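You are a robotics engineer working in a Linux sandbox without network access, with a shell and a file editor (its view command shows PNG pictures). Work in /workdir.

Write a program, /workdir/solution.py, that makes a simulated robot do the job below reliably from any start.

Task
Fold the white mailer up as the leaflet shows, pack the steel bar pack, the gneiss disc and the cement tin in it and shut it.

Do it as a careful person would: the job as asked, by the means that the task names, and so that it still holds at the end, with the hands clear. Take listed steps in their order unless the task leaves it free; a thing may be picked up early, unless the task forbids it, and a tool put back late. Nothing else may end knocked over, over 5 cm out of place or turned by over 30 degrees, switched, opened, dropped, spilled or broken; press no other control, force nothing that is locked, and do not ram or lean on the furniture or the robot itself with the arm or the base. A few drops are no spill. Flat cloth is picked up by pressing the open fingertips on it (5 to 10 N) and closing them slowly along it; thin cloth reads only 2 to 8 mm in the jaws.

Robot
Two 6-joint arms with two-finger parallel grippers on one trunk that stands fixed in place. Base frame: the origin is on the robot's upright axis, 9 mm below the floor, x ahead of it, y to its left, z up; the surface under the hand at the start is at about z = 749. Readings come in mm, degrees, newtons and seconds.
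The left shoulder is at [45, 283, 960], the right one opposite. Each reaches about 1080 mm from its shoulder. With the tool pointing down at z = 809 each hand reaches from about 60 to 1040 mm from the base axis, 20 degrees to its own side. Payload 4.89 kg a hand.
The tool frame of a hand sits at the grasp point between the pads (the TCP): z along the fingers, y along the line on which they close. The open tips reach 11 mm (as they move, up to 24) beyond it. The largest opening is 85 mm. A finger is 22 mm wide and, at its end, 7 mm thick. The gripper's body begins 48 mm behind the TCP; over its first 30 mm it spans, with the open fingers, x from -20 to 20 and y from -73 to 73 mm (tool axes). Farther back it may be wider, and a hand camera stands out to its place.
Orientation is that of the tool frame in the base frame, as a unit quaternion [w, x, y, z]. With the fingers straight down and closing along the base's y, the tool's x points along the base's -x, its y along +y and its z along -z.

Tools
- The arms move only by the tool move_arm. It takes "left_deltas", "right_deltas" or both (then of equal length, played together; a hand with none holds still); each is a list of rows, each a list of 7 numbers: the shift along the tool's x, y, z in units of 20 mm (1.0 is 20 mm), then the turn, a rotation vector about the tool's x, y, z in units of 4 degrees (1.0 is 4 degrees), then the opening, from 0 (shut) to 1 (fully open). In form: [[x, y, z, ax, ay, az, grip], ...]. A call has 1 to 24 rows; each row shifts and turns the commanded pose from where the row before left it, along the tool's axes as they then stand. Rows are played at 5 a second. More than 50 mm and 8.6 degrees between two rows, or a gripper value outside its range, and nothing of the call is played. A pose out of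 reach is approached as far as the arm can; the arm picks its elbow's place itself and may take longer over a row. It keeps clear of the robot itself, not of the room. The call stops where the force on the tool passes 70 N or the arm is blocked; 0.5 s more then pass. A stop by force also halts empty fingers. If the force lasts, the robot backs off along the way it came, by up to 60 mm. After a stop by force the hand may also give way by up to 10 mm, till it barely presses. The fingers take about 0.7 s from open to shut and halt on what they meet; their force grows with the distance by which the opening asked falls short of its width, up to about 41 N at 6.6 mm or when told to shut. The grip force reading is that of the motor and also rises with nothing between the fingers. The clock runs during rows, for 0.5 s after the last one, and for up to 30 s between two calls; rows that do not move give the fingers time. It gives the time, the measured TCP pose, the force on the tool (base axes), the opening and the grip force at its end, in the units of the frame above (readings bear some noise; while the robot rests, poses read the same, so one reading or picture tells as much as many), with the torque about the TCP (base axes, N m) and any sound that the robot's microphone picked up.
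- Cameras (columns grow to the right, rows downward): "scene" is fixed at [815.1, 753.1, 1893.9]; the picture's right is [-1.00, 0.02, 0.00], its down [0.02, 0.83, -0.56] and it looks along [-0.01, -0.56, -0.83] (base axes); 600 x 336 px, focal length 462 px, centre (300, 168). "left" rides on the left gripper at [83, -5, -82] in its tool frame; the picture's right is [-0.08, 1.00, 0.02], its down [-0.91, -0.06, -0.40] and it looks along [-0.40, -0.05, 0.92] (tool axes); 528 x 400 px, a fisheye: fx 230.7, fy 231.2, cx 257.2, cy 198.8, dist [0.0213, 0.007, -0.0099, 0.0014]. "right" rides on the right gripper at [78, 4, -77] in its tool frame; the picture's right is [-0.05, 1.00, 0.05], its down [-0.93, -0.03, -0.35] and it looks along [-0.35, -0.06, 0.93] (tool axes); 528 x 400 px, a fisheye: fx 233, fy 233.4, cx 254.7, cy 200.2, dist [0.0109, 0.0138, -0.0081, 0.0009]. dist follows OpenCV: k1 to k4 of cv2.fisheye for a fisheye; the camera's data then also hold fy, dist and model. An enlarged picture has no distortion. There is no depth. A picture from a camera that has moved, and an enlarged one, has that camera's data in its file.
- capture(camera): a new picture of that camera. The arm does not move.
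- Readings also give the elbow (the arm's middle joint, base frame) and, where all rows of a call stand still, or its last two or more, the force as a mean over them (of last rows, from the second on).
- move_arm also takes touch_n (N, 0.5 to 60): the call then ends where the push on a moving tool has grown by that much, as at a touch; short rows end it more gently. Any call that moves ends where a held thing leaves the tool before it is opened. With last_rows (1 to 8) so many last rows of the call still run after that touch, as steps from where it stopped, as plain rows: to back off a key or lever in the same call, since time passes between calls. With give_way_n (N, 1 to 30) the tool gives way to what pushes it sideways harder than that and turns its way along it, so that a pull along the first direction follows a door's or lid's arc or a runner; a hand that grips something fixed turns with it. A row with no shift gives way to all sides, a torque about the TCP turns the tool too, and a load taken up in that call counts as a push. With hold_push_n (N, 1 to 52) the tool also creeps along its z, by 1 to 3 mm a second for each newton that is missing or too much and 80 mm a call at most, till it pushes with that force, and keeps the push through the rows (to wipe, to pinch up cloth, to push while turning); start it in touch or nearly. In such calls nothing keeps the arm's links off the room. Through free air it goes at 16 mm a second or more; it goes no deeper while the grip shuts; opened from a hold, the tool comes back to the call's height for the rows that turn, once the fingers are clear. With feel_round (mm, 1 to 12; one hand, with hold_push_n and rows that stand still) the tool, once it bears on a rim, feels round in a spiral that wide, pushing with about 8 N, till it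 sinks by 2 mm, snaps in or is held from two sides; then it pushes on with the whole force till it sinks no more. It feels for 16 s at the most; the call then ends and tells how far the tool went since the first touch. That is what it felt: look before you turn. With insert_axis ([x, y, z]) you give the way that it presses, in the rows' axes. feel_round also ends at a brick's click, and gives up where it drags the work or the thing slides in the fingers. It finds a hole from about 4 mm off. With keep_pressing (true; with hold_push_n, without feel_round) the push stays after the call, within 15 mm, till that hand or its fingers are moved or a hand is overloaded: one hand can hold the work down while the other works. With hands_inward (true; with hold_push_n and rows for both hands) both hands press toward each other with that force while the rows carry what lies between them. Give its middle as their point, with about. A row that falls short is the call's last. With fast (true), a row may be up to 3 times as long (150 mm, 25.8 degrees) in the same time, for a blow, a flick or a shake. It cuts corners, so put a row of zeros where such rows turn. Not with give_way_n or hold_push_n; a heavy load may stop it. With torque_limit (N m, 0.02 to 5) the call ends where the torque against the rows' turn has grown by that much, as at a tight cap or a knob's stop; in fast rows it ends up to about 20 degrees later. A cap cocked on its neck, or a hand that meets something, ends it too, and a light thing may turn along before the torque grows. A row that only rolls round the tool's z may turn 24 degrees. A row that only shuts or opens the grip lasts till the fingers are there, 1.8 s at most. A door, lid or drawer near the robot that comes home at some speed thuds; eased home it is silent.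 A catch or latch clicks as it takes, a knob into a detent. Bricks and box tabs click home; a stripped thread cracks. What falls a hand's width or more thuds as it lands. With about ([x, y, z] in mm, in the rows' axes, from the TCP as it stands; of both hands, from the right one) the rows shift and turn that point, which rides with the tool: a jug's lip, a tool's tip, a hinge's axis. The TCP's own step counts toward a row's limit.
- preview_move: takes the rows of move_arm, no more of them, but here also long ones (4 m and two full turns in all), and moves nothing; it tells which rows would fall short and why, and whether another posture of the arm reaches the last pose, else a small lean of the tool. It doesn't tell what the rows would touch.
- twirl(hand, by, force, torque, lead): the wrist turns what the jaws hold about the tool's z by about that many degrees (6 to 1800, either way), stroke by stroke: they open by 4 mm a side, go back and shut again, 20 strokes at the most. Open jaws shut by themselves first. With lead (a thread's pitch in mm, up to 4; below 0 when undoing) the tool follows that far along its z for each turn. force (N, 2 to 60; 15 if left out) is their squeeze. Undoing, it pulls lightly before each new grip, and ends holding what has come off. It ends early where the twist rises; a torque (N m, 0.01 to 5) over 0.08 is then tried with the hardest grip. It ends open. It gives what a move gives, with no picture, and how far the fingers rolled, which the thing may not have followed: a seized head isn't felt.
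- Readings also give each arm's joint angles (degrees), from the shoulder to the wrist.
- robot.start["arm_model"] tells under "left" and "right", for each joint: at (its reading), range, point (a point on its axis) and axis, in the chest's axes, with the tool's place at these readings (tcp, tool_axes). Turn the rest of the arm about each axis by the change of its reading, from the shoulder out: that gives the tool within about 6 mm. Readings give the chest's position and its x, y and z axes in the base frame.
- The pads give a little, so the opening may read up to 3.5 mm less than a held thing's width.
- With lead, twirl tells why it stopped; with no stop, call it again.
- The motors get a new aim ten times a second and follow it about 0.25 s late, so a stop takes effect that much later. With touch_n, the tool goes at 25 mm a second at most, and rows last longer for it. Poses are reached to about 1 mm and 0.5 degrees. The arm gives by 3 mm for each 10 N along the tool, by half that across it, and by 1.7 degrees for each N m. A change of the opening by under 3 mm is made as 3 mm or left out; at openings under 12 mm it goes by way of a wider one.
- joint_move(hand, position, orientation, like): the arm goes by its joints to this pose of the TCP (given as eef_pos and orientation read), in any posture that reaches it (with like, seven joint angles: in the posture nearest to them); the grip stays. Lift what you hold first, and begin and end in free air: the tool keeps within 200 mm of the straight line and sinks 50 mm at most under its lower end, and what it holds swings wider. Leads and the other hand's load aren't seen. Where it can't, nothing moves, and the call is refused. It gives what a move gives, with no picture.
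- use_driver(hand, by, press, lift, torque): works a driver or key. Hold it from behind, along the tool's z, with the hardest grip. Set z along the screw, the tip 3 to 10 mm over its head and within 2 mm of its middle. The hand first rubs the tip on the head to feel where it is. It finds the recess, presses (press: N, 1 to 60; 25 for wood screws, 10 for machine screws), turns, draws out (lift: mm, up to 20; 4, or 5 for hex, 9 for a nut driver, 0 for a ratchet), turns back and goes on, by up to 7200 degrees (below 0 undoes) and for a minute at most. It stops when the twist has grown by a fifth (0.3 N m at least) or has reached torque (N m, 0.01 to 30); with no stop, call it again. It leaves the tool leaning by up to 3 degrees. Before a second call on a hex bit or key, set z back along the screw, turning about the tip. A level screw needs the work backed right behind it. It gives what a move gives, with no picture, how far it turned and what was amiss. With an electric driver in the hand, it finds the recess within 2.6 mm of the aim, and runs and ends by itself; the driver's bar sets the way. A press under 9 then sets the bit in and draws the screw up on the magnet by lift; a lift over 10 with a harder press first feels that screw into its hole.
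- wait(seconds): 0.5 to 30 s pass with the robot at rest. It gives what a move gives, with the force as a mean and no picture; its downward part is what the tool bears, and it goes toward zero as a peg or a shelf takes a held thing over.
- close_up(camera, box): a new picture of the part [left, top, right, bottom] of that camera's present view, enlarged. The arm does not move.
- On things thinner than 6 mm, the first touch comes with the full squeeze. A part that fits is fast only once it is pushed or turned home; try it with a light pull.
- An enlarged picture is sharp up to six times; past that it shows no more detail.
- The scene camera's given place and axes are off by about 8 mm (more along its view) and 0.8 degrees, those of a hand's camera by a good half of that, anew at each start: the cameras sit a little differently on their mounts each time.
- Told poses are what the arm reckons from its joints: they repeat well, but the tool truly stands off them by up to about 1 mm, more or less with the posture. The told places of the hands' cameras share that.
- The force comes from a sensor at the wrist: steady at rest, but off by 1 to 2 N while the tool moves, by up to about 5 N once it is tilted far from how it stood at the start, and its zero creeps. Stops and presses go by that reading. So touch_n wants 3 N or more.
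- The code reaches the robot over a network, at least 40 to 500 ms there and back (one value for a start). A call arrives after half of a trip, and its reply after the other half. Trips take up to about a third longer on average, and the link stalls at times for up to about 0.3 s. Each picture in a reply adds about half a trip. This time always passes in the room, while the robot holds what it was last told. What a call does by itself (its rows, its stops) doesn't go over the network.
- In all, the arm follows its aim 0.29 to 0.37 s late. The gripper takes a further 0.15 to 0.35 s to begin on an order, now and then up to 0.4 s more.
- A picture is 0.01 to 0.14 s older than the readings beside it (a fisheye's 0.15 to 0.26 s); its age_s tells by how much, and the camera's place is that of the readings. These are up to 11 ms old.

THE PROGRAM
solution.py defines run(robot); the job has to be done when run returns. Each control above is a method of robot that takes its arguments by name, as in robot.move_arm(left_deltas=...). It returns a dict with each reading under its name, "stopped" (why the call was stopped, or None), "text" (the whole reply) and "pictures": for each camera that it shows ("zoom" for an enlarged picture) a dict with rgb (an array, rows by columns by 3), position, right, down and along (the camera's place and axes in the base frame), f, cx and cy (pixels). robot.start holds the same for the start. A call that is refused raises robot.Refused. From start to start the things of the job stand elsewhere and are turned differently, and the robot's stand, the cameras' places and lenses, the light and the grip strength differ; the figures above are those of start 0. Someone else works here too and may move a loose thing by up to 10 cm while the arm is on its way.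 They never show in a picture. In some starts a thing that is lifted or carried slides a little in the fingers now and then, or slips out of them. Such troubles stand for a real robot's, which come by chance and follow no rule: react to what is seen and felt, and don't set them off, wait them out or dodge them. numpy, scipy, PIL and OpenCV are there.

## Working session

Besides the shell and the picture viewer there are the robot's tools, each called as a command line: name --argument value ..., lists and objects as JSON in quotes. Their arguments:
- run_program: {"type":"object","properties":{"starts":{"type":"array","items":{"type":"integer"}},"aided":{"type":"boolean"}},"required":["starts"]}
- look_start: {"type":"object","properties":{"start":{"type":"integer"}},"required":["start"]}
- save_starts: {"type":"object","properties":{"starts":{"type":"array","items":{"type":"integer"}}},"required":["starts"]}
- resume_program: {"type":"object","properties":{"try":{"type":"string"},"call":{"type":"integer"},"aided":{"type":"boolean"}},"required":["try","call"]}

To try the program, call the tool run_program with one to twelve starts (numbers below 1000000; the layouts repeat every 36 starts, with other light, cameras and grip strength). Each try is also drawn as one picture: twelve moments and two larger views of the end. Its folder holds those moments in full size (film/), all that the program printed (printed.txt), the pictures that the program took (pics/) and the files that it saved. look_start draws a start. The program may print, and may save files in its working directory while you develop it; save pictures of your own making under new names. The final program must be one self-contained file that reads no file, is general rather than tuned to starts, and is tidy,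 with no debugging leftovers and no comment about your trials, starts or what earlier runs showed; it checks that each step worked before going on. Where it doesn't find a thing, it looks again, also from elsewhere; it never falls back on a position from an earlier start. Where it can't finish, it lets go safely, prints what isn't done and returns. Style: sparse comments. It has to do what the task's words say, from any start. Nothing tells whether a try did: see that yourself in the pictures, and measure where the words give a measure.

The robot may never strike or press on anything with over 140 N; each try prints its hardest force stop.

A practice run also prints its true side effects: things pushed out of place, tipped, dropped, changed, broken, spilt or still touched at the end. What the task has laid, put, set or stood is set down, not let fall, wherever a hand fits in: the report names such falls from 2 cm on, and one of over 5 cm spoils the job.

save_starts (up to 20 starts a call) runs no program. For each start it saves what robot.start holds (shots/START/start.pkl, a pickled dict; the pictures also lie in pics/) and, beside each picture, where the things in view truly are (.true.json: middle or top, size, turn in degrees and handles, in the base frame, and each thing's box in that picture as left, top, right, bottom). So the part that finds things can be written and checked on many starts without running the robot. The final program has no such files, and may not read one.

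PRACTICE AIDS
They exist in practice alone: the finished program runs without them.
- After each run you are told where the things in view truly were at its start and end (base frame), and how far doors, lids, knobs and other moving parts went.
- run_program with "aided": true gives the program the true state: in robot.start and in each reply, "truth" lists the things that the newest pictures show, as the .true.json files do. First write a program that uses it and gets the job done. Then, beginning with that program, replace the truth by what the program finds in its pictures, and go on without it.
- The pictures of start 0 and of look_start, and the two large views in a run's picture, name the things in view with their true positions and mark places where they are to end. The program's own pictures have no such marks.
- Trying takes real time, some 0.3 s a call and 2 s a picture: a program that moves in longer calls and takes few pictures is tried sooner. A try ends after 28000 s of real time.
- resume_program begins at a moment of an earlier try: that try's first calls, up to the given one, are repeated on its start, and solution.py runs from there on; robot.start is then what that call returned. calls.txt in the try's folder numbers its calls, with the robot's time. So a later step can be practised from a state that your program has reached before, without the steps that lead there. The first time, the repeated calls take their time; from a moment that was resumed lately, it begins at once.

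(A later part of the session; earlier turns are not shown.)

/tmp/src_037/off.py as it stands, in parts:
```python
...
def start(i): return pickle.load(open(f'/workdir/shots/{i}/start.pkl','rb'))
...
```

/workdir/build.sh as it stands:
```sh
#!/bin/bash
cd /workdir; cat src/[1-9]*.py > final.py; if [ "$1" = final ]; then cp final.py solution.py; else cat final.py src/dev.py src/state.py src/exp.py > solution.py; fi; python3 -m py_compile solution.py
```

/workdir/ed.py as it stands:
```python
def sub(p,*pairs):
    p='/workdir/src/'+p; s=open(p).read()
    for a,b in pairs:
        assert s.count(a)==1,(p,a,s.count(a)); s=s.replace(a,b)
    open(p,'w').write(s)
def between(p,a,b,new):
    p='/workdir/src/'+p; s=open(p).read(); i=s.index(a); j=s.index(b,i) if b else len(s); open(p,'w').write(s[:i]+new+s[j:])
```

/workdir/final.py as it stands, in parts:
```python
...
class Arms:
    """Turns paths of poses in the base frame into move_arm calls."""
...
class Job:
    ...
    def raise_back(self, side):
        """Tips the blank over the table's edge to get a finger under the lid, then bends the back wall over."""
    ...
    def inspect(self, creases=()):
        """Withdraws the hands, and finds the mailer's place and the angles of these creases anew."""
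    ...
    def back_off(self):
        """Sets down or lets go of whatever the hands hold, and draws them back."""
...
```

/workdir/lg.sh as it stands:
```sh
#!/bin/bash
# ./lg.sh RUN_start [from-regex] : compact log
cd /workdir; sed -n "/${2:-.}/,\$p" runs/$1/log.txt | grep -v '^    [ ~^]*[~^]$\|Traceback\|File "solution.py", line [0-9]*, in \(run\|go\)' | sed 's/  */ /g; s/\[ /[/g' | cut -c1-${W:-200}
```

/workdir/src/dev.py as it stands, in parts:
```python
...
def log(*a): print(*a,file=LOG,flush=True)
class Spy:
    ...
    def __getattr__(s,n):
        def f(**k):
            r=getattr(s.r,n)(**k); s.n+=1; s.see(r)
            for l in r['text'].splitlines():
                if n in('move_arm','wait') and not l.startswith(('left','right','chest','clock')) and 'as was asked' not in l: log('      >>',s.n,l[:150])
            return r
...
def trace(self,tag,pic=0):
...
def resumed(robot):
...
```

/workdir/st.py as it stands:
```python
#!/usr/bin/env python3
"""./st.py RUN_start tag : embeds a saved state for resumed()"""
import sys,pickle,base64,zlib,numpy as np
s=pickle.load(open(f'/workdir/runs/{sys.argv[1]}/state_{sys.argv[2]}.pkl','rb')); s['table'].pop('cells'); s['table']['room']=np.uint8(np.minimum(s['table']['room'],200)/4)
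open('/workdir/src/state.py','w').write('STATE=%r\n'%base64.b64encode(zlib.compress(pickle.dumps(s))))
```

run_program --starts '[1,29,14,35]' --aided true

```text
start 1: the program ran to its end; ended at 318 s after 142 calls; force stops 0; side effects: none; picture: runs/040_start1/film.png
truly, at the start (base frame, mm): white mailer middle [706.0, 129.0, 745.0], turned -124.0 degrees; steel bar pack middle [457.0, -246.0, 752.0], turned -174.0 degrees; white mailer inside top [710.0, 127.0, 746.0], turned -124.0 degrees; gneiss disc middle [957.0, 282.0, 753.0], turned 22.0 degrees; cement tin middle [787.0, -160.0, 753.0], turned 102.0 degrees; white mailer front wall middle [630.0, 182.0, 745.0], turned to 0.0 degrees (shut 90.0, open 0.0); white mailer left front ear middle [703.0, 286.0, 745.0], turned to -0.0 degrees (shut 90.0, open 0.0); white mailer right front ear middle [559.0, 76.0, 745.0], turned to -0.0 degrees (shut 90.0, open 0.0); white mailer right inner wall middle [591.0, -39.0, 745.0], turned to 0.0 degrees (shut 90.0, open 0.0); white mailer left outer wall middle [783.0, 241.0, 745.0], turned to 0.0 degrees (shut 90.0, open 0.0); white mailer right wall top middle [610.0, -11.0, 745.0], turned to 0.0 degrees (shut 90.0, open 0.0); white mailer right outer wall middle [630.0, 18.0, 745.0], turned to 0.0 degrees (shut 90.0, open 0.0); white mailer left wall top middle [802.0, 270.0, 745.0], turned to 0.0 degrees (shut 90.0, open 0.0); white mailer right back ear middle [710.0, -28.0, 745.0], turned to 0.0 degrees (shut 90.0, open 0.0); white mailer left inner wall middle [822.0, 298.0, 745.0], turned to 0.0 degrees (shut 90.0, open 0.0); white mailer right lid wing middle [794.0, -71.0, 745.0], turned to 0.0 degrees (shut 90.0, open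 0.0)
truly, at the end (base frame, mm): white mailer middle [678.0, 133.0, 745.0], turned -135.0 degrees; steel bar pack middle [457.0, -246.0, 752.0], turned -174.0 degrees; white mailer inside top [681.0, 130.0, 746.0], turned -135.0 degrees; gneiss disc middle [905.0, 394.0, 753.0], turned 21.0 degrees; white mailer left lid wing middle [816.0, 159.0, 867.0], turned to 0.0 degrees (shut 90.0, open 0.0); white mailer right lid wing middle [654.0, -5.0, 867.0], turned to 0.0 degrees (shut 90.0, open 0.0); white mailer right front ear middle [540.0, 92.0, 775.0], turned to -12.7 degrees (shut 90.0, open 0.0); white mailer left front ear middle [719.0, 272.0, 775.0], turned to -12.7 degrees (shut 90.0, open 0.0); white mailer right inner wall middle [534.0, -12.0, 745.0], turned to -0.0 degrees (shut 90.0, open 0.0); white mailer left inner wall middle [822.0, 278.0, 745.0], turned to -0.0 degrees (shut 90.0, open 0.0); white mailer right wall top middle [559.0, 13.0, 745.0], turned to 0.0 degrees (shut 90.0, open 0.0); white mailer left wall top middle [798.0, 254.0, 745.0], turned to -0.0 degrees (shut 90.0, open 0.0); white mailer tuck flap middle [744.0, 68.0, 953.0], turned to 1.1 degrees (shut 90.0, open 0.0); white mailer right outer wall middle [583.0, 37.0, 745.0], turned to 0.0 degrees (shut 90.0, open 0.0); white mailer left outer wall middle [773.0, 229.0, 745.0], turned to 0.0 degrees (shut 90.0, open 0.0); white mailer right back ear middle [638.0, -6.0, 774.0], turned to -7.0 degrees (shut 90.0, open 0.0)
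truly, parts that move: white mailer front wall turns from 90 (shut) to 0 (open) degrees: 0 at the start, -4.1 to 147.1 on the way, 87.7 at the end; white mailer left front ear turns from 90 (shut) to 0 (open) degrees: -0 at the start, -28.4 to -0 on the way, -12.7 at the end; white mailer right front ear turns from 90 (shut) to 0 (open) degrees: -0 at the start, -28.4 to -0 on the way, -12.7 at the end; white mailer right inner wall turns from 90 (shut) to 0 (open) degrees: 0 at the start, 0 to 0 on the way, -0 at the end; white mailer left outer wall turns from 90 (shut) to 0 (open) degrees: 0 at the start, 0 to 0.2 on the way, 0 at the end; white mailer right wall top turns from 90 (shut) to 0 (open) degrees: 0 at the start, 0 to 0 on the way, 0 at the end; white mailer right outer wall turns from 90 (shut) to 0 (open) degrees: 0 at the start, 0 to 0.2 on the way, 0 at the end; white mailer left wall top turns from 90 (shut) to 0 (open) degrees: 0 at the start, 0 to 0 on the way, -0 at the end
FAILED raising the front wall the card did not stay folded

start 29: the program ran to its end; ended at 144 s after 83 calls; force stops 0; side effects: none; picture: runs/040_start29/film.png
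truly, at the start (base frame, mm): white mailer middle [484.0, 442.0, 742.0], turned -88.0 degrees; steel bar pack middle [631.0, 138.0, 749.0], turned -9.0 degrees; white mailer inside top [488.0, 442.0, 744.0], turned -88.0 degrees; gneiss disc middle [763.0, 745.0, 750.0], turned -28.0 degrees; cement tin middle [628.0, 262.0, 750.0], turned -35.0 degrees; white mailer left inner wall middle [476.0, 646.0, 742.0], turned to 0.0 degrees (shut 90.0, open 0.0); white mailer left wall top middle [478.0, 612.0, 742.0], turned to 0.0 degrees (shut 90.0, open 0.0); white mailer left front ear middle [388.0, 566.0, 742.0], turned to -0.0 degrees (shut 90.0, open 0.0); white mailer left outer wall middle [479.0, 577.0, 742.0], turned to 0.0 degrees (shut 90.0, open 0.0); white mailer left back ear middle [571.0, 573.0, 742.0], turned to 0.0 degrees (shut 90.0, open 0.0); white mailer front wall middle [392.0, 439.0, 742.0], turned to 0.0 degrees (shut 90.0, open 0.0); white mailer back wall middle [577.0, 446.0, 742.0], turned to -0.0 degrees (shut 90.0, open 0.0); white mailer left lid wing middle [665.0, 565.0, 742.0], turned to 0.0 degrees (shut 90.0, open 0.0); white mailer right inner wall middle [492.0, 238.0, 742.0], turned to 0.0 degrees (shut 90.0, open 0.0); white mailer right wall top middle [491.0, 273.0, 742.0], turned to 0.0 degrees (shut 90.0, open 0.0); white mailer right outer wall middle [490.0, 307.0, 742.0], turned to 0.0 degrees (shut 90.0, open 0.0)
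truly, at the end (base frame, mm): white mailer middle [401.0, 126.0, 743.0], turned -104.0 degrees; steel bar pack middle [811.0, 108.0, 749.0], turned 16.0 degrees; white mailer inside top [405.0, 125.0, 744.0], turned -104.0 degrees; gneiss disc middle [763.0, 745.0, 750.0], turned -28.0 degrees; cement tin middle [790.0, -10.0, 750.0], turned -35.0 degrees; white mailer left front ear middle [342.0, 272.0, 742.0], turned to 0.4 degrees (shut 90.0, open 0.0); white mailer left inner wall middle [450.0, 325.0, 743.0], turned to -0.1 degrees (shut 90.0, open 0.0); white mailer left wall top middle [442.0, 291.0, 743.0], turned to -0.1 degrees (shut 90.0, open 0.0); white mailer left outer wall middle [433.0, 257.0, 743.0], turned to 0.1 degrees (shut 90.0, open 0.0); white mailer right inner wall middle [352.0, -72.0, 743.0], turned to -0.0 degrees (shut 90.0, open 0.0); white mailer right wall top middle [361.0, -39.0, 743.0], turned to -0.0 degrees (shut 90.0, open 0.0); white mailer right outer wall middle [369.0, -5.0, 743.0], turned to -0.1 degrees (shut 90.0, open 0.0); white mailer right back ear middle [460.0, -19.0, 743.0], turned to 0.4 degrees (shut 90.0, open 0.0); white mailer front wall middle [311.0, 148.0, 742.0], turned to -1.0 degrees (shut 90.0, open 0.0); white mailer right front ear middle [282.0, 24.0, 742.0], turned to 0.0 degrees (shut 90.0, open 0.0); white mailer left back ear middle [520.0, 228.0, 743.0], turned to 0.4 degrees (shut 90.0, open 0.0)
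truly, parts that move: white mailer left inner wall turns from 90 (shut) to 0 (open) degrees: 0 at the start, -0.1 to 0 on the way, -0.1 at the end; white mailer left wall top turns from 90 (shut) to 0 (open) degrees: 0 at the start, -0.1 to 0 on the way, -0.1 at the end; white mailer left front ear turns from 90 (shut) to 0 (open) degrees: -0 at the start, -0 to 0.4 on the way, 0.4 at the end; white mailer left outer wall turns from 90 (shut) to 0 (open) degrees: 0 at the start, 0 to 0.1 on the way, 0.1 at the end; white mailer left back ear turns from 90 (shut) to 0 (open) degrees: 0 at the start, 0 to 0.4 on the way, 0.4 at the end; white mailer front wall turns from 90 (shut) to 0 (open) degrees: 0 at the start, -4 to 0 on the way, -1 at the end; white mailer back wall turns from 90 (shut) to 0 (open) degrees: -0 at the start, -0.7 to -0 on the way, -0.2 at the end; white mailer left lid wing turns from 90 (shut) to 0 (open) degrees: 0 at the start, 0 to 0.1 on the way, 0.1 at the end
FAILED raising the back wall a hand did not get where it was sent

start 14: the program ran to its end; ended at 258 s after 129 calls; force stops 0; side effects: none; picture: runs/040_start14/film.png
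truly, at the start (base frame, mm): white mailer middle [715.0, -80.0, 740.0], turned -94.0 degrees; steel bar pack middle [912.0, 167.0, 748.0], turned -74.0 degrees; white mailer inside top [719.0, -80.0, 742.0], turned -94.0 degrees; gneiss disc middle [496.0, -153.0, 747.0], turned 33.0 degrees; cement tin middle [526.0, -284.0, 747.0], turned -110.0 degrees; white mailer left front ear middle [631.0, 53.0, 740.0], turned to -0.0 degrees (shut 90.0, open 0.0); white mailer left inner wall middle [727.0, 124.0, 740.0], turned to 0.0 degrees (shut 90.0, open 0.0); white mailer left wall top middle [725.0, 90.0, 740.0], turned to 0.0 degrees (shut 90.0, open 0.0); white mailer left outer wall middle [723.0, 55.0, 740.0], turned to 0.0 degrees (shut 90.0, open 0.0); white mailer right front ear middle [615.0, -201.0, 740.0], turned to -0.0 degrees (shut 90.0, open 0.0); white mailer right inner wall middle [702.0, -284.0, 740.0], turned to 0.0 degrees (shut 90.0, open 0.0); white mailer right wall top middle [704.0, -249.0, 740.0], turned to 0.0 degrees (shut 90.0, open 0.0); white mailer front wall middle [622.0, -74.0, 740.0], turned to 0.0 degrees (shut 90.0, open 0.0); white mailer left back ear middle [814.0, 42.0, 740.0], turned to 0.0 degrees (shut 90.0, open 0.0); white mailer right outer wall middle [706.0, -215.0, 740.0], turned to 0.0 degrees (shut 90.0, open 0.0); white mailer back wall middle [808.0, -86.0, 740.0], turned to -0.0 degrees (shut 90.0, open 0.0)
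truly, at the end (base frame, mm): white mailer middle [610.0, -87.0, 740.0], turned -144.0 degrees; steel bar pack middle [912.0, 167.0, 748.0], turned -74.0 degrees; white mailer inside top [612.0, -90.0, 742.0], turned -144.0 degrees; gneiss disc middle [459.0, -482.0, 747.0], turned 33.0 degrees; cement tin middle [388.0, -385.0, 747.0], turned -110.0 degrees; white mailer left lid wing middle [751.0, -84.0, 862.0], turned to 0.0 degrees (shut 90.0, open 0.0); white mailer right lid wing middle [564.0, -220.0, 862.0], turned to 0.0 degrees (shut 90.0, open 0.0); white mailer left front ear middle [671.0, 43.0, 770.0], turned to -12.7 degrees (shut 90.0, open 0.0); white mailer right front ear middle [467.0, -106.0, 770.0], turned to -12.7 degrees (shut 90.0, open 0.0); white mailer left inner wall middle [774.0, 34.0, 740.0], turned to 0.0 degrees (shut 90.0, open 0.0); white mailer right inner wall middle [445.0, -207.0, 740.0], turned to -0.0 degrees (shut 90.0, open 0.0); white mailer left wall top middle [747.0, 13.0, 740.0], turned to 0.0 degrees (shut 90.0, open 0.0); white mailer right wall top middle [472.0, -187.0, 740.0], turned to 0.0 degrees (shut 90.0, open 0.0); white mailer tuck flap middle [665.0, -163.0, 948.0], turned to 1.1 degrees (shut 90.0, open 0.0); white mailer left outer wall middle [719.0, -7.0, 740.0], turned to 0.1 degrees (shut 90.0, open 0.0); white mailer right outer wall middle [501.0, -167.0, 740.0], turned to 0.1 degrees (shut 90.0, open 0.0)
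truly, parts that move: white mailer left front ear turns from 90 (shut) to 0 (open) degrees: -0 at the start, -28.2 to -0 on the way, -12.7 at the end; white mailer left inner wall turns from 90 (shut) to 0 (open) degrees: 0 at the start, 0 to 0 on the way, 0 at the end; white mailer left wall top turns from 90 (shut) to 0 (open) degrees: 0 at the start, 0 to 0 on the way, 0 at the end; white mailer left outer wall turns from 90 (shut) to 0 (open) degrees: 0 at the start, 0 to 0.3 on the way, 0.1 at the end; white mailer right front ear turns from 90 (shut) to 0 (open) degrees: -0 at the start, -28.2 to -0 on the way, -12.7 at the end; white mailer right inner wall turns from 90 (shut) to 0 (open) degrees: 0 at the start, 0 to 0 on the way, -0 at the end; white mailer right wall top turns from 90 (shut) to 0 (open) degrees: 0 at the start, 0 to 0 on the way, 0 at the end; white mailer front wall turns from 90 (shut) to 0 (open) degrees: 0 at the start, -4.2 to 147 on the way, 87.8 at the end
FAILED raising the front wall the card did not stay folded

start 35: the program ran to its end; ended at 377 s after 172 calls; force stops 0; side effects: none; picture: runs/040_start35/film.png
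truly, at the start (base frame, mm): white mailer middle [595.0, 439.0, 734.0], turned -57.0 degrees; steel bar pack middle [611.0, 789.0, 741.0], turned 82.0 degrees; white mailer inside top [598.0, 441.0, 736.0], turned -57.0 degrees; gneiss disc middle [486.0, 79.0, 742.0], turned -135.0 degrees; cement tin middle [560.0, 158.0, 741.0], turned 159.0 degrees; white mailer left inner wall middle [483.0, 610.0, 734.0], turned to 0.0 degrees (shut 90.0, open 0.0); white mailer left wall top middle [502.0, 581.0, 734.0], turned to 0.0 degrees (shut 90.0, open 0.0); white mailer left outer wall middle [521.0, 552.0, 734.0], turned to 0.0 degrees (shut 90.0, open 0.0); white mailer left back ear middle [602.0, 596.0, 734.0], turned to 0.0 degrees (shut 90.0, open 0.0); white mailer left front ear middle [448.0, 495.0, 734.0], turned to -0.0 degrees (shut 90.0, open 0.0); white mailer left lid wing middle [687.0, 637.0, 734.0], turned to 0.0 degrees (shut 90.0, open 0.0); white mailer right front ear middle [588.0, 282.0, 734.0], turned to -0.0 degrees (shut 90.0, open 0.0); white mailer back wall middle [673.0, 490.0, 734.0], turned to -0.0 degrees (shut 90.0, open 0.0); white mailer right inner wall middle [707.0, 268.0, 734.0], turned to 0.0 degrees (shut 90.0, open 0.0); white mailer front wall middle [517.0, 388.0, 734.0], turned to 0.0 degrees (shut 90.0, open 0.0); white mailer right wall top middle [688.0, 297.0, 734.0], turned to 0.0 degrees (shut 90.0, open 0.0)
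truly, at the end (base frame, mm): white mailer middle [480.0, 149.0, 734.0], turned -95.0 degrees; steel bar pack middle [611.0, 789.0, 741.0], turned 82.0 degrees; white mailer inside top [484.0, 149.0, 736.0], turned -95.0 degrees; gneiss disc middle [820.0, -26.0, 742.0], turned -135.0 degrees; cement tin middle [859.0, 90.0, 741.0], turned 159.0 degrees; white mailer left lid wing middle [552.0, 259.0, 858.0], turned to 0.0 degrees (shut 90.0, open 0.0); white mailer right lid wing middle [533.0, 29.0, 858.0], turned to 0.0 degrees (shut 90.0, open 0.0); white mailer left wall top middle [489.0, 249.0, 798.0], turned to 83.5 degrees (shut 90.0, open 0.0); white mailer tuck flap middle [542.0, 144.0, 945.0], turned to 1.5 degrees (shut 90.0, open 0.0); white mailer left front ear middle [454.0, 252.0, 766.0], turned to 89.5 degrees (shut 90.0, open 0.0); white mailer left outer wall middle [489.0, 252.0, 766.0], turned to 89.6 degrees (shut 90.0, open 0.0); white mailer right inner wall middle [464.0, -54.0, 735.0], turned to -0.2 degrees (shut 90.0, open 0.0); white mailer left inner wall middle [488.0, 245.0, 767.0], turned to 95.8 degrees (shut 90.0, open 0.0); white mailer right front ear middle [437.0, 53.0, 766.0], turned to 90.3 degrees (shut 90.0, open 0.0); white mailer right wall top middle [466.0, -20.0, 735.0], turned to -0.3 degrees (shut 90.0, open 0.0); white mailer right back ear middle [507.0, 47.0, 765.0], turned to 90.4 degrees (shut 90.0, open 0.0)
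truly, parts that move: white mailer left inner wall turns from 90 (shut) to 0 (open) degrees: 0 at the start, 0 to 112 on the way, 95.8 at the end; white mailer left wall top turns from 90 (shut) to 0 (open) degrees: 0 at the start, 0 to 93.8 on the way, 83.5 at the end; white mailer left outer wall turns from 90 (shut) to 0 (open) degrees: 0 at the start, 0 to 90.5 on the way, 89.6 at the end; white mailer left back ear turns from 90 (shut) to 0 (open) degrees: 0 at the start, -12.8 to 157.6 on the way, 89.5 at the end; white mailer left front ear turns from 90 (shut) to 0 (open) degrees: -0 at the start, -20.3 to 161.5 on the way, 89.5 at the end; white mailer left lid wing turns from 90 (shut) to 0 (open) degrees: 0 at the start, 0 to 0 on the way, 0 at the end; white mailer right front ear turns from 90 (shut) to 0 (open) degrees: -0 at the start, -20.3 to 158.4 on the way, 90.3 at the end; white mailer back wall turns from 90 (shut) to 0 (open) degrees: -0 at the start, -0.7 to 141 on the way, 88.8 at the end
FAILED pressing its tabs home a side wall's tabs are not in their slots
```

```bash
cd /workdir && W=170 ./lg.sh 040_start1 "^-- 2" | grep -v "File\|^ *\^" | head -30; echo; W=170 ./lg.sh 040_start29 "^-- 1" ; echo;  W=170 ./lg.sh 040_start35 "^-- 2" | grep "fits\|insp\|tamp\|!!\|>>"
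```

```text
-- 2 raising the back wall
 87 161.2 tipped l[0 -121 -6] e2 w85 F[0 1 3] r[111 286 24] e1 w0 F[-1 -2 0] box [0 -4 0 14] fw=-4
 90 168.4 pressed l[0 -29 11] e0 w86 F[0 6 32] r[69 264 24] e1 w0 F[2 -1 0] box [-1 -1 1 0] bw=9 fw=1 l=7
 92 181.9 held l[0 -29 11] e0 w86 F[0 6 34] r[2 24 31] e5 w0 F[4 8 10] box [-2 -2 1 0] bw=143 fw=1 lbe=-19 l=-6 rbe=-19 tf=1
 fits 0.80 0.80 {'lid': -3, 'flap': 8, 'back': 84, 'front': 0}
100 195.6 inspected l[-220 -66 169] e1 w0 F[-1 0 1] r[220 -72 169] e1 w0 F[0 0 1] box [-1 -2 0 0] lbe=-7 rbe=-7
== state 3 call 100
-- 3 raising the front wall
105 220.5 held l[-40 -28 27] e4 w0 F[1 -9 5] r[28 15 4] e1 w0 F[8 1 35] box [-1 1 -1 0] bw=82 fw=146 lbe=-7 lfe=-26 rbe=-7 rfe=-26
 fits 0.54 0.54 {'lid': -2, 'flap': 8, 'back': 83, 'front': 51}
113 233.1 inspected l[-218 -76 170] e1 w0 F[-1 0 0] r[222 -69 171] e1 w0 F[0 0 0] box [0 -2 0 0] lbe=-7 lfe=-10 rbe=-7 rfe=-10
!! not folded
118 258.1 held l[-40 -28 28] e4 w0 F[1 -9 6] r[28 14 3] e0 w0 F[9 -2 34] box [-1 -1 0 0] bw=82 fw=147 lbe=-7 lfe=-28 rbe=-7 rfe=-28
 fits 0.53 0.53 {'lid': -1, 'flap': 8, 'back': 82, 'front': 53}
126 270.7 inspected l[-221 -68 171] e1 w0 F[-1 0 0] r[219 -71 172] e2 w0 F[0 0 0] box [-1 -1 0 0] lbe=-7 lfe=-13 rbe=-7 rfe=-13
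!! not folded
131 295.9 held l[-40 -28 27] e4 w0 F[-1 -9 4] r[28 15 3] e0 w0 F[9 -2 34] box [-1 -1 0 0] bw=82 fw=147 lbe=-7 lfe=-28 rbe=-7 rfe=-28
 fits 0.53 0.53 {'lid': -1, 'flap': 8, 'back': 82, 'front': 52}
139 309.3 inspected l[-220 -72 171] e1 w0 F[-1 0 0] r[221 -70 170] e0 w0 F[0 0 0] box [0 -2 0 0] lbe=-7 lfe=-13 rbe=-7 rfe=-13
!! not folded
 log('--',k,n); f(); j.save_state(k+1)
 return lambda: self.fold({name: 70}, action, self.hand_for(room, side))
 raise Failed(trouble)
<run_path>.Failed: the card did not stay folded

140 309.3 error l[-220 -72 171] e1 w0 F[-1 0 0] r[221 -70 170] e0 w0 F[0 0 0] box [0 -2 0 0] lbe=-7 lfe=-13 rbe=-7 rfe=-13

-- 1 laying the blank at the table's edge
 park steel bar pack -1 0 0 [-240.6 480.3 0. ]
 spot steel bar pack [0.55]
 thing steel bar pack err [-0.2 -0.3] size [72.3 48.1] [76. 49. 17.] yaw err -0
 29 49.4 set down l[346 313 2] e0 w49 F[0 -1 1] r[1019 -106 262] e0 w85 F[0 0 0] box [0 0 0 0] 
 park cement tin -1 180 0 [-120.6 480.4 0. ]
 spot cement tin [0.5]
 thing cement tin err [0.2 -0.7] size [51.3 51.3] [54. 54. 18.] 
 42 69.9 set down l[463 288 5] e0 w53 F[0 -1 0] r[1019 -105 263] e0 w85 F[-1 0 0] box [0 0 0 0] 
 cage {1: ('wing', 1), -1: ('wing', -1)} 28 28
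 box agreed 0.99
 51 84.0 down l[-148 137 0] e2 w0 F[0 -1 7] r[147 136 0] e2 w0 F[0 0 3] box [0 -1 0 0] 
 55 102.8 slid l[-133 133 0] e4 w0 F[0 5 9] r[128 133 0] e4 w0 F[-1 4 7] box [-3 1 0 0] 
 box agreed 1.0
 box agreed 0.92
 edge agreed 1.0
 71 117.7 studied l[-174 46 168] e4 w0 F[0 0 1] r[167 49 170] e4 w0 F[0 0 0] box [0 -1 0 0] 
== state 2 call 71
-- 2 raising the back wall
 75 129.9 tipped l[-113 282 23] e5 w0 F[-1 -1 1] r[-4 -123 -6] e4 w85 F[0 0 3] box [-1 -3 0 12] fw=-4
!! failed: a hand did not get where it was sent
 !! room right -1
 File "solution.py", line 1915, in play
 log('--',k,n); f(); j.save_state(k+1)
 File "solution.py", line 1797, in <lambda>
 return lambda: self.fold({name: 70}, action, self.hand_for(room, side))
 File "solution.py", line 1789, in fold
 self.inspect(least)
 File "solution.py", line 1733, in inspect
 self.travel({side: stand(side) for side in HAND}, 0)
 File "solution.py", line 1296, in travel
 self.arms.move({side: self.way_to(side, goal) for side, goal in goals.items()}, opening=opening, rest=1)
 File "solution.py", line 285, in move
 raise Failed("a hand did not get where it was sent")
<run_path>.Failed: a hand did not get where it was sent

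 81 140.4 error l[-170 -98 112] e82 w0 F[0 0 0] r[216 -7 146] e68 w0 F[-1 0 0] box [8 -4 -4 0] fw=-1

 fits 0.65 0.65 {'lid': 0, 'flap': 0, 'back': 81, 'front': 1}
 89 182.8 inspected l[-224 -71 170] e3 w0 F[0 1 0] r[218 -67 171] e1 w0 F[0 0 0] box [0 -1 0 0] 
 fits 0.50 0.50 {'lid': -1, 'flap': 5, 'back': 79, 'front': 85}
102 216.7 inspected l[-221 -68 171] e1 w0 F[0 0 -1] r[218 -77 171] e2 w0 F[0 0 0] box [-1 0 0 0] lfe=-7 rfe=-7
 fits 0.62 0.62 {'lid': -2, 'flap': 5, 'back': 74, 'front': 79, ('front ear', -1): 94, ('back ear', -1): 90}
119 259.4 inspected l[-219 -71 172] e2 w0 F[1 1 0] r[221 -70 170] e1 w0 F[0 -1 0] box [-1 -1 0 0] lbe=90 lfe=93 rfe=-7
 fits 0.62 0.62 {'lid': -4, 'flap': 5, 'back': 74, 'front': 76, ('front ear', 1): 90, ('back ear', 1): 92}
136 303.6 inspected l[-219 -71 170] e1 w0 F[1 0 -1] r[221 -69 171] e2 w0 F[0 0 0] box [-1 0 0 0] lbe=90 lfe=92 rfe=91
 >> 156 heard: click, click
 fits 0.57 0.57 {'lid': -1, 'flap': 5, ('outer', -1): 89}
166 363.3 inspected l[-220 -77 170] e1 w0 F[1 0 -1] r[219 -66 171] e2 w0 F[0 0 1] box [0 0 0 0] liw=99 low=90 lwt=80 rbe=90 rfe=90 tf=2
168 369.8 tamp l[-94 -1 56] e1 w0 F[0 0 0] r[219 -66 171] e2 w0 F[0 0 0] box [-11 -2 0 0] bw=89 fw=88 liw=96 low=90 lwt=84 l=1 rbe=90 rfe=90 tf=2
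 File "solution.py", line 1540, in tamp
```

```bash
cd /workdir && tail -14 runs/040_start29/calls.txt | cut -c1-420; grep -n ">>" runs/040_start29/log.txt | head
```

```text
70 117.9 s capture
71 118.0 s capture
72 121.8 s move_arm
73 127.3 s move_arm
74 128.2 s move_arm
75 129.9 s move_arm
76 131.2 s move_arm
77 133.8 s move_arm
78 134.7 s move_arm
79 135.8 s move_arm
80 140.4 s move_arm
81 140.5 s close_up
82 142.4 s move_arm
83 144.3 s move_arm
```

View /workdir/runs/040_start29/film.png

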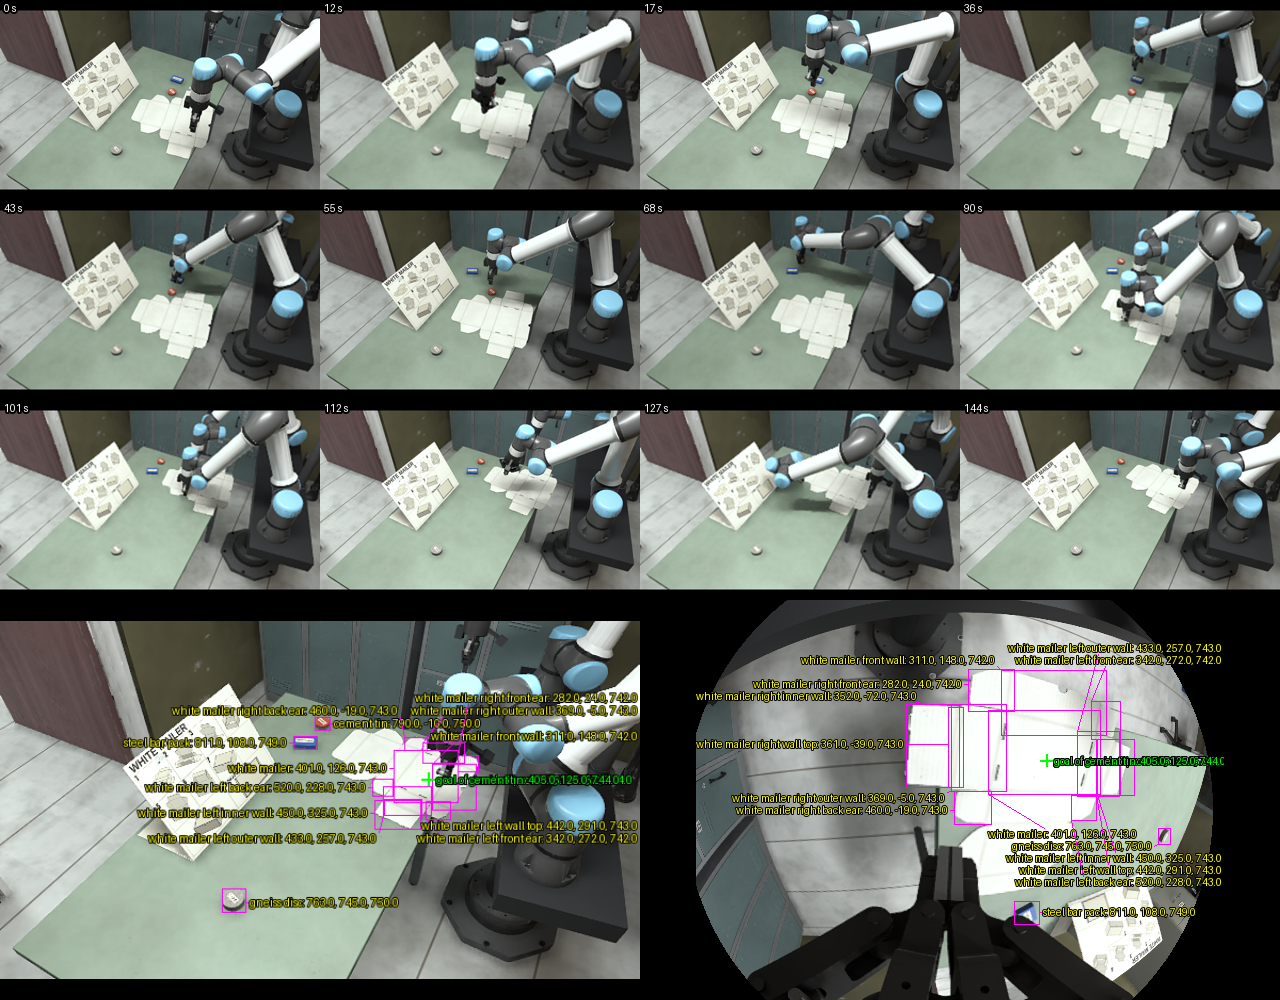

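```bash
cd /workdir && python3 - <<'EOF'
import sys; sys.path.insert(0,'/workdir')
from ed import *
sub('dev.py',("not l.startswith(('left','right','chest','clock')) and 'as was asked' not in l: log('      >>',s.n,l[:150])","not l.startswith(('left_','right_','chest','clock')): log('      >>',s.n,'touch' if 'as was asked' in l else l[:220])"))
EOF
./st.py 040_start29 2; cat > src/exp.py <<'EOF'
def run(robot):
    log(robot.start['text'])
    r,j=resumed(robot); a=j.arms
    _move=Arms.move
    def move(self,*k,**o):
        try: return _move(self,*k,**o)
        finally: j.trace('mv'); log('    ',[l for l in self.reading['text'].splitlines() if not re.match(r'(left|right)_(eef|orie|wrist|grip|elbow)|chest|clock',l)])
    Arms.move=move
    try: j.raise_back(-1)
    except Failed as e: log(e); j.back_off()
    try: j.inspect()
    except Failed as e: log(e)
EOF
./build.sh
```

```text
(no output)
```

resume_program --try "040_start29" --call 71 --aided true

```text
start 29: the program ran to its end; ended at 160 s after 16 calls; force stops 0; side effects: none; picture: runs/041_start29/film.png
truly, at the start (base frame, mm): white mailer middle [484.0, 442.0, 742.0], turned -88.0 degrees; steel bar pack middle [631.0, 138.0, 749.0], turned -9.0 degrees; white mailer inside top [488.0, 442.0, 744.0], turned -88.0 degrees; gneiss disc middle [763.0, 745.0, 750.0], turned -28.0 degrees; cement tin middle [628.0, 262.0, 750.0], turned -35.0 degrees; white mailer left inner wall middle [476.0, 646.0, 742.0], turned to 0.0 degrees (shut 90.0, open 0.0); white mailer left wall top middle [478.0, 612.0, 742.0], turned to 0.0 degrees (shut 90.0, open 0.0); white mailer left front ear middle [388.0, 566.0, 742.0], turned to -0.0 degrees (shut 90.0, open 0.0); white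 mailer left outer wall middle [479.0, 577.0, 742.0], turned to 0.0 degrees (shut 90.0, open 0.0); white mailer left back ear middle [571.0, 573.0, 742.0], turned to 0.0 degrees (shut 90.0, open 0.0); white mailer front wall middle [392.0, 439.0, 742.0], turned to 0.0 degrees (shut 90.0, open 0.0); white mailer back wall middle [577.0, 446.0, 742.0], turned to -0.0 degrees (shut 90.0, open 0.0); white mailer left lid wing middle [665.0, 565.0, 742.0], turned to 0.0 degrees (shut 90.0, open 0.0); white mailer right inner wall middle [492.0, 238.0, 742.0], turned to 0.0 degrees (shut 90.0, open 0.0); white mailer right wall top middle [491.0, 273.0, 742.0], turned to 0.0 degrees (shut 90.0, open 0.0); white mailer right outer wall middle [490.0, 307.0, 742.0], turned to 0.0 degrees (shut 90.0, open 0.0)
truly, at the end (base frame, mm): white mailer middle [403.0, 132.0, 742.0], turned -101.0 degrees; steel bar pack middle [811.0, 108.0, 749.0], turned 16.0 degrees; white mailer inside top [407.0, 131.0, 744.0], turned -101.0 degrees; gneiss disc middle [763.0, 745.0, 750.0], turned -28.0 degrees; cement tin middle [790.0, -10.0, 750.0], turned -35.0 degrees; white mailer right inner wall middle [364.0, -68.0, 742.0], turned to -0.0 degrees (shut 90.0, open 0.0); white mailer right wall top middle [370.0, -35.0, 742.0], turned to 0.0 degrees (shut 90.0, open 0.0); white mailer right lid wing middle [464.0, 3.0, 864.0], turned to 0.0 degrees (shut 90.0, open 0.0); white mailer right back ear middle [445.0, -6.0, 772.0], turned to -0.7 degrees (shut 90.0, open 0.0); white mailer right outer wall middle [377.0, 0.0, 742.0], turned to 0.0 degrees (shut 90.0, open 0.0); white mailer left inner wall middle [442.0, 332.0, 742.0], turned to -0.0 degrees (shut 90.0, open 0.0); white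 mailer left wall top middle [435.0, 299.0, 742.0], turned to 0.0 degrees (shut 90.0, open 0.0); white mailer left front ear middle [337.0, 275.0, 743.0], turned to 0.0 degrees (shut 90.0, open 0.0); white mailer left outer wall middle [428.0, 265.0, 742.0], turned to 0.0 degrees (shut 90.0, open 0.0); white mailer right front ear middle [288.0, 24.0, 743.0], turned to 0.0 degrees (shut 90.0, open 0.0); white mailer left lid wing middle [508.0, 229.0, 864.0], turned to 0.0 degrees (shut 90.0, open 0.0)
truly, parts that move: white mailer left inner wall turns from 90 (shut) to 0 (open) degrees: 0 at the start, 0 to 0 on the way, -0 at the end; white mailer left wall top turns from 90 (shut) to 0 (open) degrees: 0 at the start, 0 to 0 on the way, 0 at the end; white mailer left front ear turns from 90 (shut) to 0 (open) degrees: -0 at the start, -0 to -0 on the way, 0 at the end; white mailer left outer wall turns from 90 (shut) to 0 (open) degrees: 0 at the start, 0 to 0.2 on the way, 0 at the end; white mailer left back ear turns from 90 (shut) to 0 (open) degrees: 0 at the start, -9.7 to 0 on the way, -0.7 at the end; white mailer front wall turns from 90 (shut) to 0 (open) degrees: 0 at the start, -4.2 to 1.3 on the way, 1.3 at the end; white mailer back wall turns from 90 (shut) to 0 (open) degrees: -0 at the start, -0.8 to 139.5 on the way, 79.2 at the end; white mailer left lid wing turns from 90 (shut) to 0 (open) degrees: 0 at the start, 0 to 0 on the way, 0 at the end
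```

```bash
cd /workdir && W=330 ./lg.sh 041_start29 | cut -c1-330; W=150 ./lg.sh 040_start35 "^-- 1" | head -24
```

```text
taken
 >> 2 right joints allow a turn about the tool's z of: [110.0, -240.0]
 2 121.6 mv l[-174 46 169] e0 w0 F[0 1 0] r[0 -120 15] e1 w85 F[0 0 0] box [0 -1 0 0] 
 ['left_joint angles: [-4.1, -5.0, 0.0, 128.9, 129.2, 85.8, -13.4]', 'right_joint angles: [55.8, 35.6, 0.0, 103.7, 139.1, 89.9, 65.7]', "right joints allow a turn about the tool's z of: [110.0, -240.0]"]
 >> 3 left joints allow a turn about the tool's z of: [30.0, -310.0]
 >> 4 left joints allow a turn about the tool's z of: [30.0, -310.0]
 4 128.0 mv l[-109 285 25] e1 w0 F[-1 -1 0] r[0 -120 15] e1 w85 F[0 0 0] box [0 -1 0 0] 
 ['left_joint angles: [-4.9, 52.6, 0.0, 70.5, 88.8, 56.2, -140.7]', 'right_joint angles: [55.8, 35.6, 0.0, 103.7, 139.2, 89.9, 65.7]', "left joints allow a turn about the tool's z of: [30.0, -310.0]"]
 >> 5 right joints allow a turn about the tool's z of: [110.0, -240.0]
 5 129.7 mv l[-110 285 25] e1 w0 F[-1 -1 0] r[-1 -120 -7] e1 w85 F[0 0 3] box [0 -5 0 14] fw=-4
 ['left_joint angles: [-4.9, 52.6, 0.0, 70.5, 88.8, 56.1, -140.6]', 'right_joint angles: [55.8, 38.0, 0.0, 104.0, 142.0, 90.0, 65.7]', "right joints allow a turn about the tool's z of: [110.0, -240.0]"]
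 5 129.7 tipped l[-110 285 25] e1 w0 F[-1 -1 0] r[-1 -120 -7] e1 w85 F[0 0 3] box [0 -5 0 14] fw=-4
 >> 6 left joints allow a turn about the tool's z of: [30.0, -310.0]
 6 131.0 mv l[-67 264 25] e1 w0 F[-1 -1 0] r[-1 -120 -7] e1 w85 F[0 0 3] box [0 -5 0 14] fw=-4
 ['left_joint angles: [-2.1, 49.8, 0.0, 76.5, 93.7, 54.6, -137.8]', 'right_joint angles: [55.8, 38.0, 0.0, 104.0, 142.1, 90.0, 65.7]', "left joints allow a turn about the tool's z of: [30.0, -310.0]"]
 >> 7 right joints allow a turn about the tool's z of: [100.0, -240.0]
 7 134.3 mv l[-67 264 25] e1 w0 F[-1 0 -1] r[0 -28 15] e1 w85 F[-1 2 1] box [2 -5 -1 6] bw=3 l=3
 ['left_joint angles: [-2.1, 49.8, 0.0, 76.5, 93.7, 54.6, -137.8]', 'right_joint angles: [65.0, 48.8, 0.0, 104.7, 170.5, 137.7, 67.5]', "right joints allow a turn about the tool's z of: [100.0, -240.0]"]
 >> 8 right joints allow a turn about the tool's z of: [100.0, -240.0]
 8 136.0 mv l[-68 263 25] e1 w0 F[-3 -1 0] r[0 -28 11] e0 w86 F[7 2 34] box [2 -4 -1 0] bw=9 fw=1 l=7
 ['left_mean force: [-0.35, 2.27, -0.32]', 'left_joint angles: [-2.1, 49.8, 0.0, 76.5, 93.7, 54.6, -137.8]', 'right_mean force: [1.22, -4.83, 23.08]', 'right_still pressing with: 35', 'right_joint angles: [65.1, 49.8, 0.0, 104.3, 171.2, 138.4, 67.6]', "right joints allow a turn about the tool's z of: [100.0, -240.0]"]
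 8 136.0 pressed l[-68 263 25] e1 w0 F[-3 -1 0] r[0 -28 11] e0 w86 F[7 2 34] box [2 -4 -1 0] bw=9 fw=1 l=7
 >> 9 left joints allow a turn about the tool's z of: [90.0, -250.0]
 9 141.3 mv l[0 25 34] e7 w0 F[-3 9 11] r[0 -28 11] e0 w86 F[7 3 37] box [2 -4 -1 0] bw=139 fw=1 lbe=-7 l=-11 rbe=-7
 ['left_joint angles: [21.2, 18.9, 0.0, 124.5, 139.3, 89.3, -78.9]', 'right_still pressing with: 35', 'right_joint angles: [65.2, 49.8, 0.0, 104.3, 171.2, 138.5, 67.6]', "left joints allow a turn about the tool's z of: [90.0, -250.0]"]
 10 148.8 held l[1 24 34] e7 w0 F[-1 7 11] r[-1 -28 11] e0 w86 F[6 2 37] box [2 -4 -1 0] bw=140 fw=1 lbe=-10 l=-12 rbe=-10
 >> 11 left joints allow a turn about the tool's z of: [130.0, -210.0]
 11 153.9 mv l[-220 -71 169] e1 w0 F[0 0 0] r[-1 -28 11] e0 w86 F[6 2 37] box [2 -4 -1 0] bw=79 fw=1
 ['left_joint angles: [-26.0, -20.9, 0.0, 137.3, 107.4, 77.8, -37.0]', 'right_still pressing with: 35', 'right_joint angles: [65.2, 49.8, 0.0, 104.2, 171.1, 138.5, 67.7]', "left joints allow a turn about the tool's z of: [130.0, -210.0]"]
 >> 12 right joints allow a turn about the tool's z of: [100.0, -240.0]
 12 154.8 mv l[-220 -70 169] e1 w0 F[0 0 0] r[0 -28 24] e15 w85 F[-1 2 -2] box [2 -4 -1 0] bw=79 fw=1
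 ['left_joint angles: [-25.9, -20.8, 0.0, 137.2, 107.4, 77.8, -36.9]', 'right_joint angles: [64.9, 47.8, 0.0, 104.9, 169.8, 137.8, 67.7]', "right joints allow a turn about the tool's z of: [100.0, -240.0]"]
 >> 13 right hand out of reach, approached as far as the arm can: row 2 (row 2: the arm would meet the other arm; short by 27.0 mm and 0.0 degrees)
 >> 13 right joints allow a turn about the tool's z of: [100.0, -240.0]
 13 155.9 mv l[-220 -70 169] e1 w0 F[0 0 0] r[0 -37 47] e29 w85 F[-1 1 -1] box [2 -4 -1 0] bw=79 fw=1
 ['left_joint angles: [-25.9, -20.8, 0.0, 137.2, 107.4, 77.8, -36.9]', 'right_joint angles: [65.8, 44.7, 0.0, 105.5, 166.4, 138.0, 68.9]', 'right hand out of reach, approached as far as the arm can: row 2 (row 2: the arm would meet the other arm; short by 27.0 mm and 0.0 degrees)', "right joints allow a turn about the tool's z o
a hand did not get where it was sent
 !! room right -4
 >> 14 right hand out of reach, approached as far as the arm can: row 1 (row 1: the arm would meet the other arm; short by 14.0 mm and 0.0 degrees)
 >> 14 right joints allow a turn about the tool's z of: [100.0, -240.0]
 14 156.8 mv l[-220 -70 169] e1 w0 F[0 -1 0] r[0 -37 47] e111 w85 F[-1 1 -1] box [2 -4 -1 0] bw=79 fw=1
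 ['left_joint angles: [-25.9, -20.8, 0.0, 137.2, 107.4, 77.8, -36.9]', 'right_joint angles: [65.8, 44.7, 0.0, 105.5, 166.4, 138.0, 68.9]', 'right hand out of reach, approached as far as the arm can: row 1 (row 1: the arm would meet the other arm; short by 14.0 mm and 0.0 degrees)', "right joints allow a turn about the tool's z o
 >> 15 left hand out of reach, approached as far as the arm can: row 2 (row 2: the arm would meet the other arm; short by 8.0 mm and 0.0 degrees)
 >> 15 left joints allow a turn about the tool's z of: [130.0, -210.0]
 15 157.9 mv l[-225 -71 189] e65 w0 F[0 0 0] r[0 -37 47] e111 w85 F[-1 1 -1] box [2 -4 -1 0] bw=79 fw=1
 ['left_joint angles: [-26.8, -22.2, 0.0, 134.8, 103.4, 78.0, -37.8]', 'left hand out of reach, approached as far as the arm can: row 2 (row 2: the arm would meet the other arm; short by 8.0 mm and 0.0 degrees)', 'right_joint angles: [65.8, 44.7, 0.0, 105.5, 166.4, 138.0, 68.9]', "left joints allow a turn about the tool's z of: 
 >> 16 left joints allow a turn about the tool's z of: [140.0, -210.0]
 >> 16 right joints allow a turn about the tool's z of: [140.0, -200.0]
 16 160.2 mv l[-203 -71 108] e64 w0 F[0 0 0] r[220 7 90] e111 w0 F[-1 1 0] box [2 -4 -1 0] 
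 ['left_joint angles: [-23.3, -14.2, 0.0, 144.1, 121.5, 77.4, -34.2]', 'right_joint angles: [22.2, 5.8, 0.0, 136.2, 149.8, 77.5, 32.5]', "left joints allow a turn about the tool's z of: [140.0, -210.0]", "right joints allow a turn about the tool's z of: [140.0, -200.0]"]
a hand did not get where it was sent
-- 1 laying the blank at the table's edge
 park cement tin -1 180 0 [-256.2 500.9 0. ]
 spot cement tin [0.53]
 thing cement tin err [-1.1 -0.6] size [52.1 52.1] [55. 55. 17.] 
 29 55.2 set down l[437 29 3] e0 w54 F[0 -1 1] r[757 -704 262] e0 w85 F[0 -1 0] box [1 1 0 0] 
 park gneiss disc 1 180 0 [-136.1 481.1 0. ]
 spot gneiss disc [0.05]
 thing gneiss disc err [0.2 1.5] size [54.9 54.9] [57. 57. 17.] 
 42 79.2 set down l[-214 -68 263] e0 w85 F[0 0 0] r[512 -65 3] e0 w57 F[0 -1 1] box [1 1 0 0] 
 cage {1: ('front', 1), -1: ('wing', -1)} 37 37
 box agreed 0.98
 51 92.4 down l[-145 139 0] e2 w0 F[0 -2 5] r[176 -84 0] e2 w0 F[1 -1 4] box [1 1 0 0] 
 56 119.8 slid l[-131 137 0] e5 w0 F[-1 4 5] r[165 -74 0] e3 w0 F[2 3 4] box [-1 9 2 0] 
 box agreed 0.96
 box agreed 0.97
 edge agreed 0.6
 72 137.6 studied l[-172 50 170] e3 w0 F[0 1 0] r[169 52 170] e3 w0 F[0 0 0] box [1 0 0 0] 
== state 2 call 72
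-- 2 raising the back wall
 76 151.4 tipped l[-112 287 25] e3 w0 F[2 1 -1] r[-2 -119 -5] e4 w85 F[0 0 6] box [1 -5 0 17] fw=-4
 79 158.2 pressed l[-70 265 25] e2 w0 F[0 1 -1] r[-2 -27 11] e0 w86 F[7 1 34] box [2 -1 -1 0] bw=9 fw=1 l=7
 81 171.4 held l[-2 26 33] e7 w0 F[1 7 8] r[-2 -27 11] e0 w86 F[3 3 34] box [2 -1 -1 0] bw=141 fw=1 lbe=-13 l=-6 rbe=-13
 fits 0.65 0.65 {'lid': 0, 'flap': 0, 'back': 81, 'front': 1}
 89 182.8 inspected l[-224 -71 170] e3 w0 F[0 1 0] r[218 -67 171] e1 w0 F[0 0 0] box [0 -1 0 0] 
```

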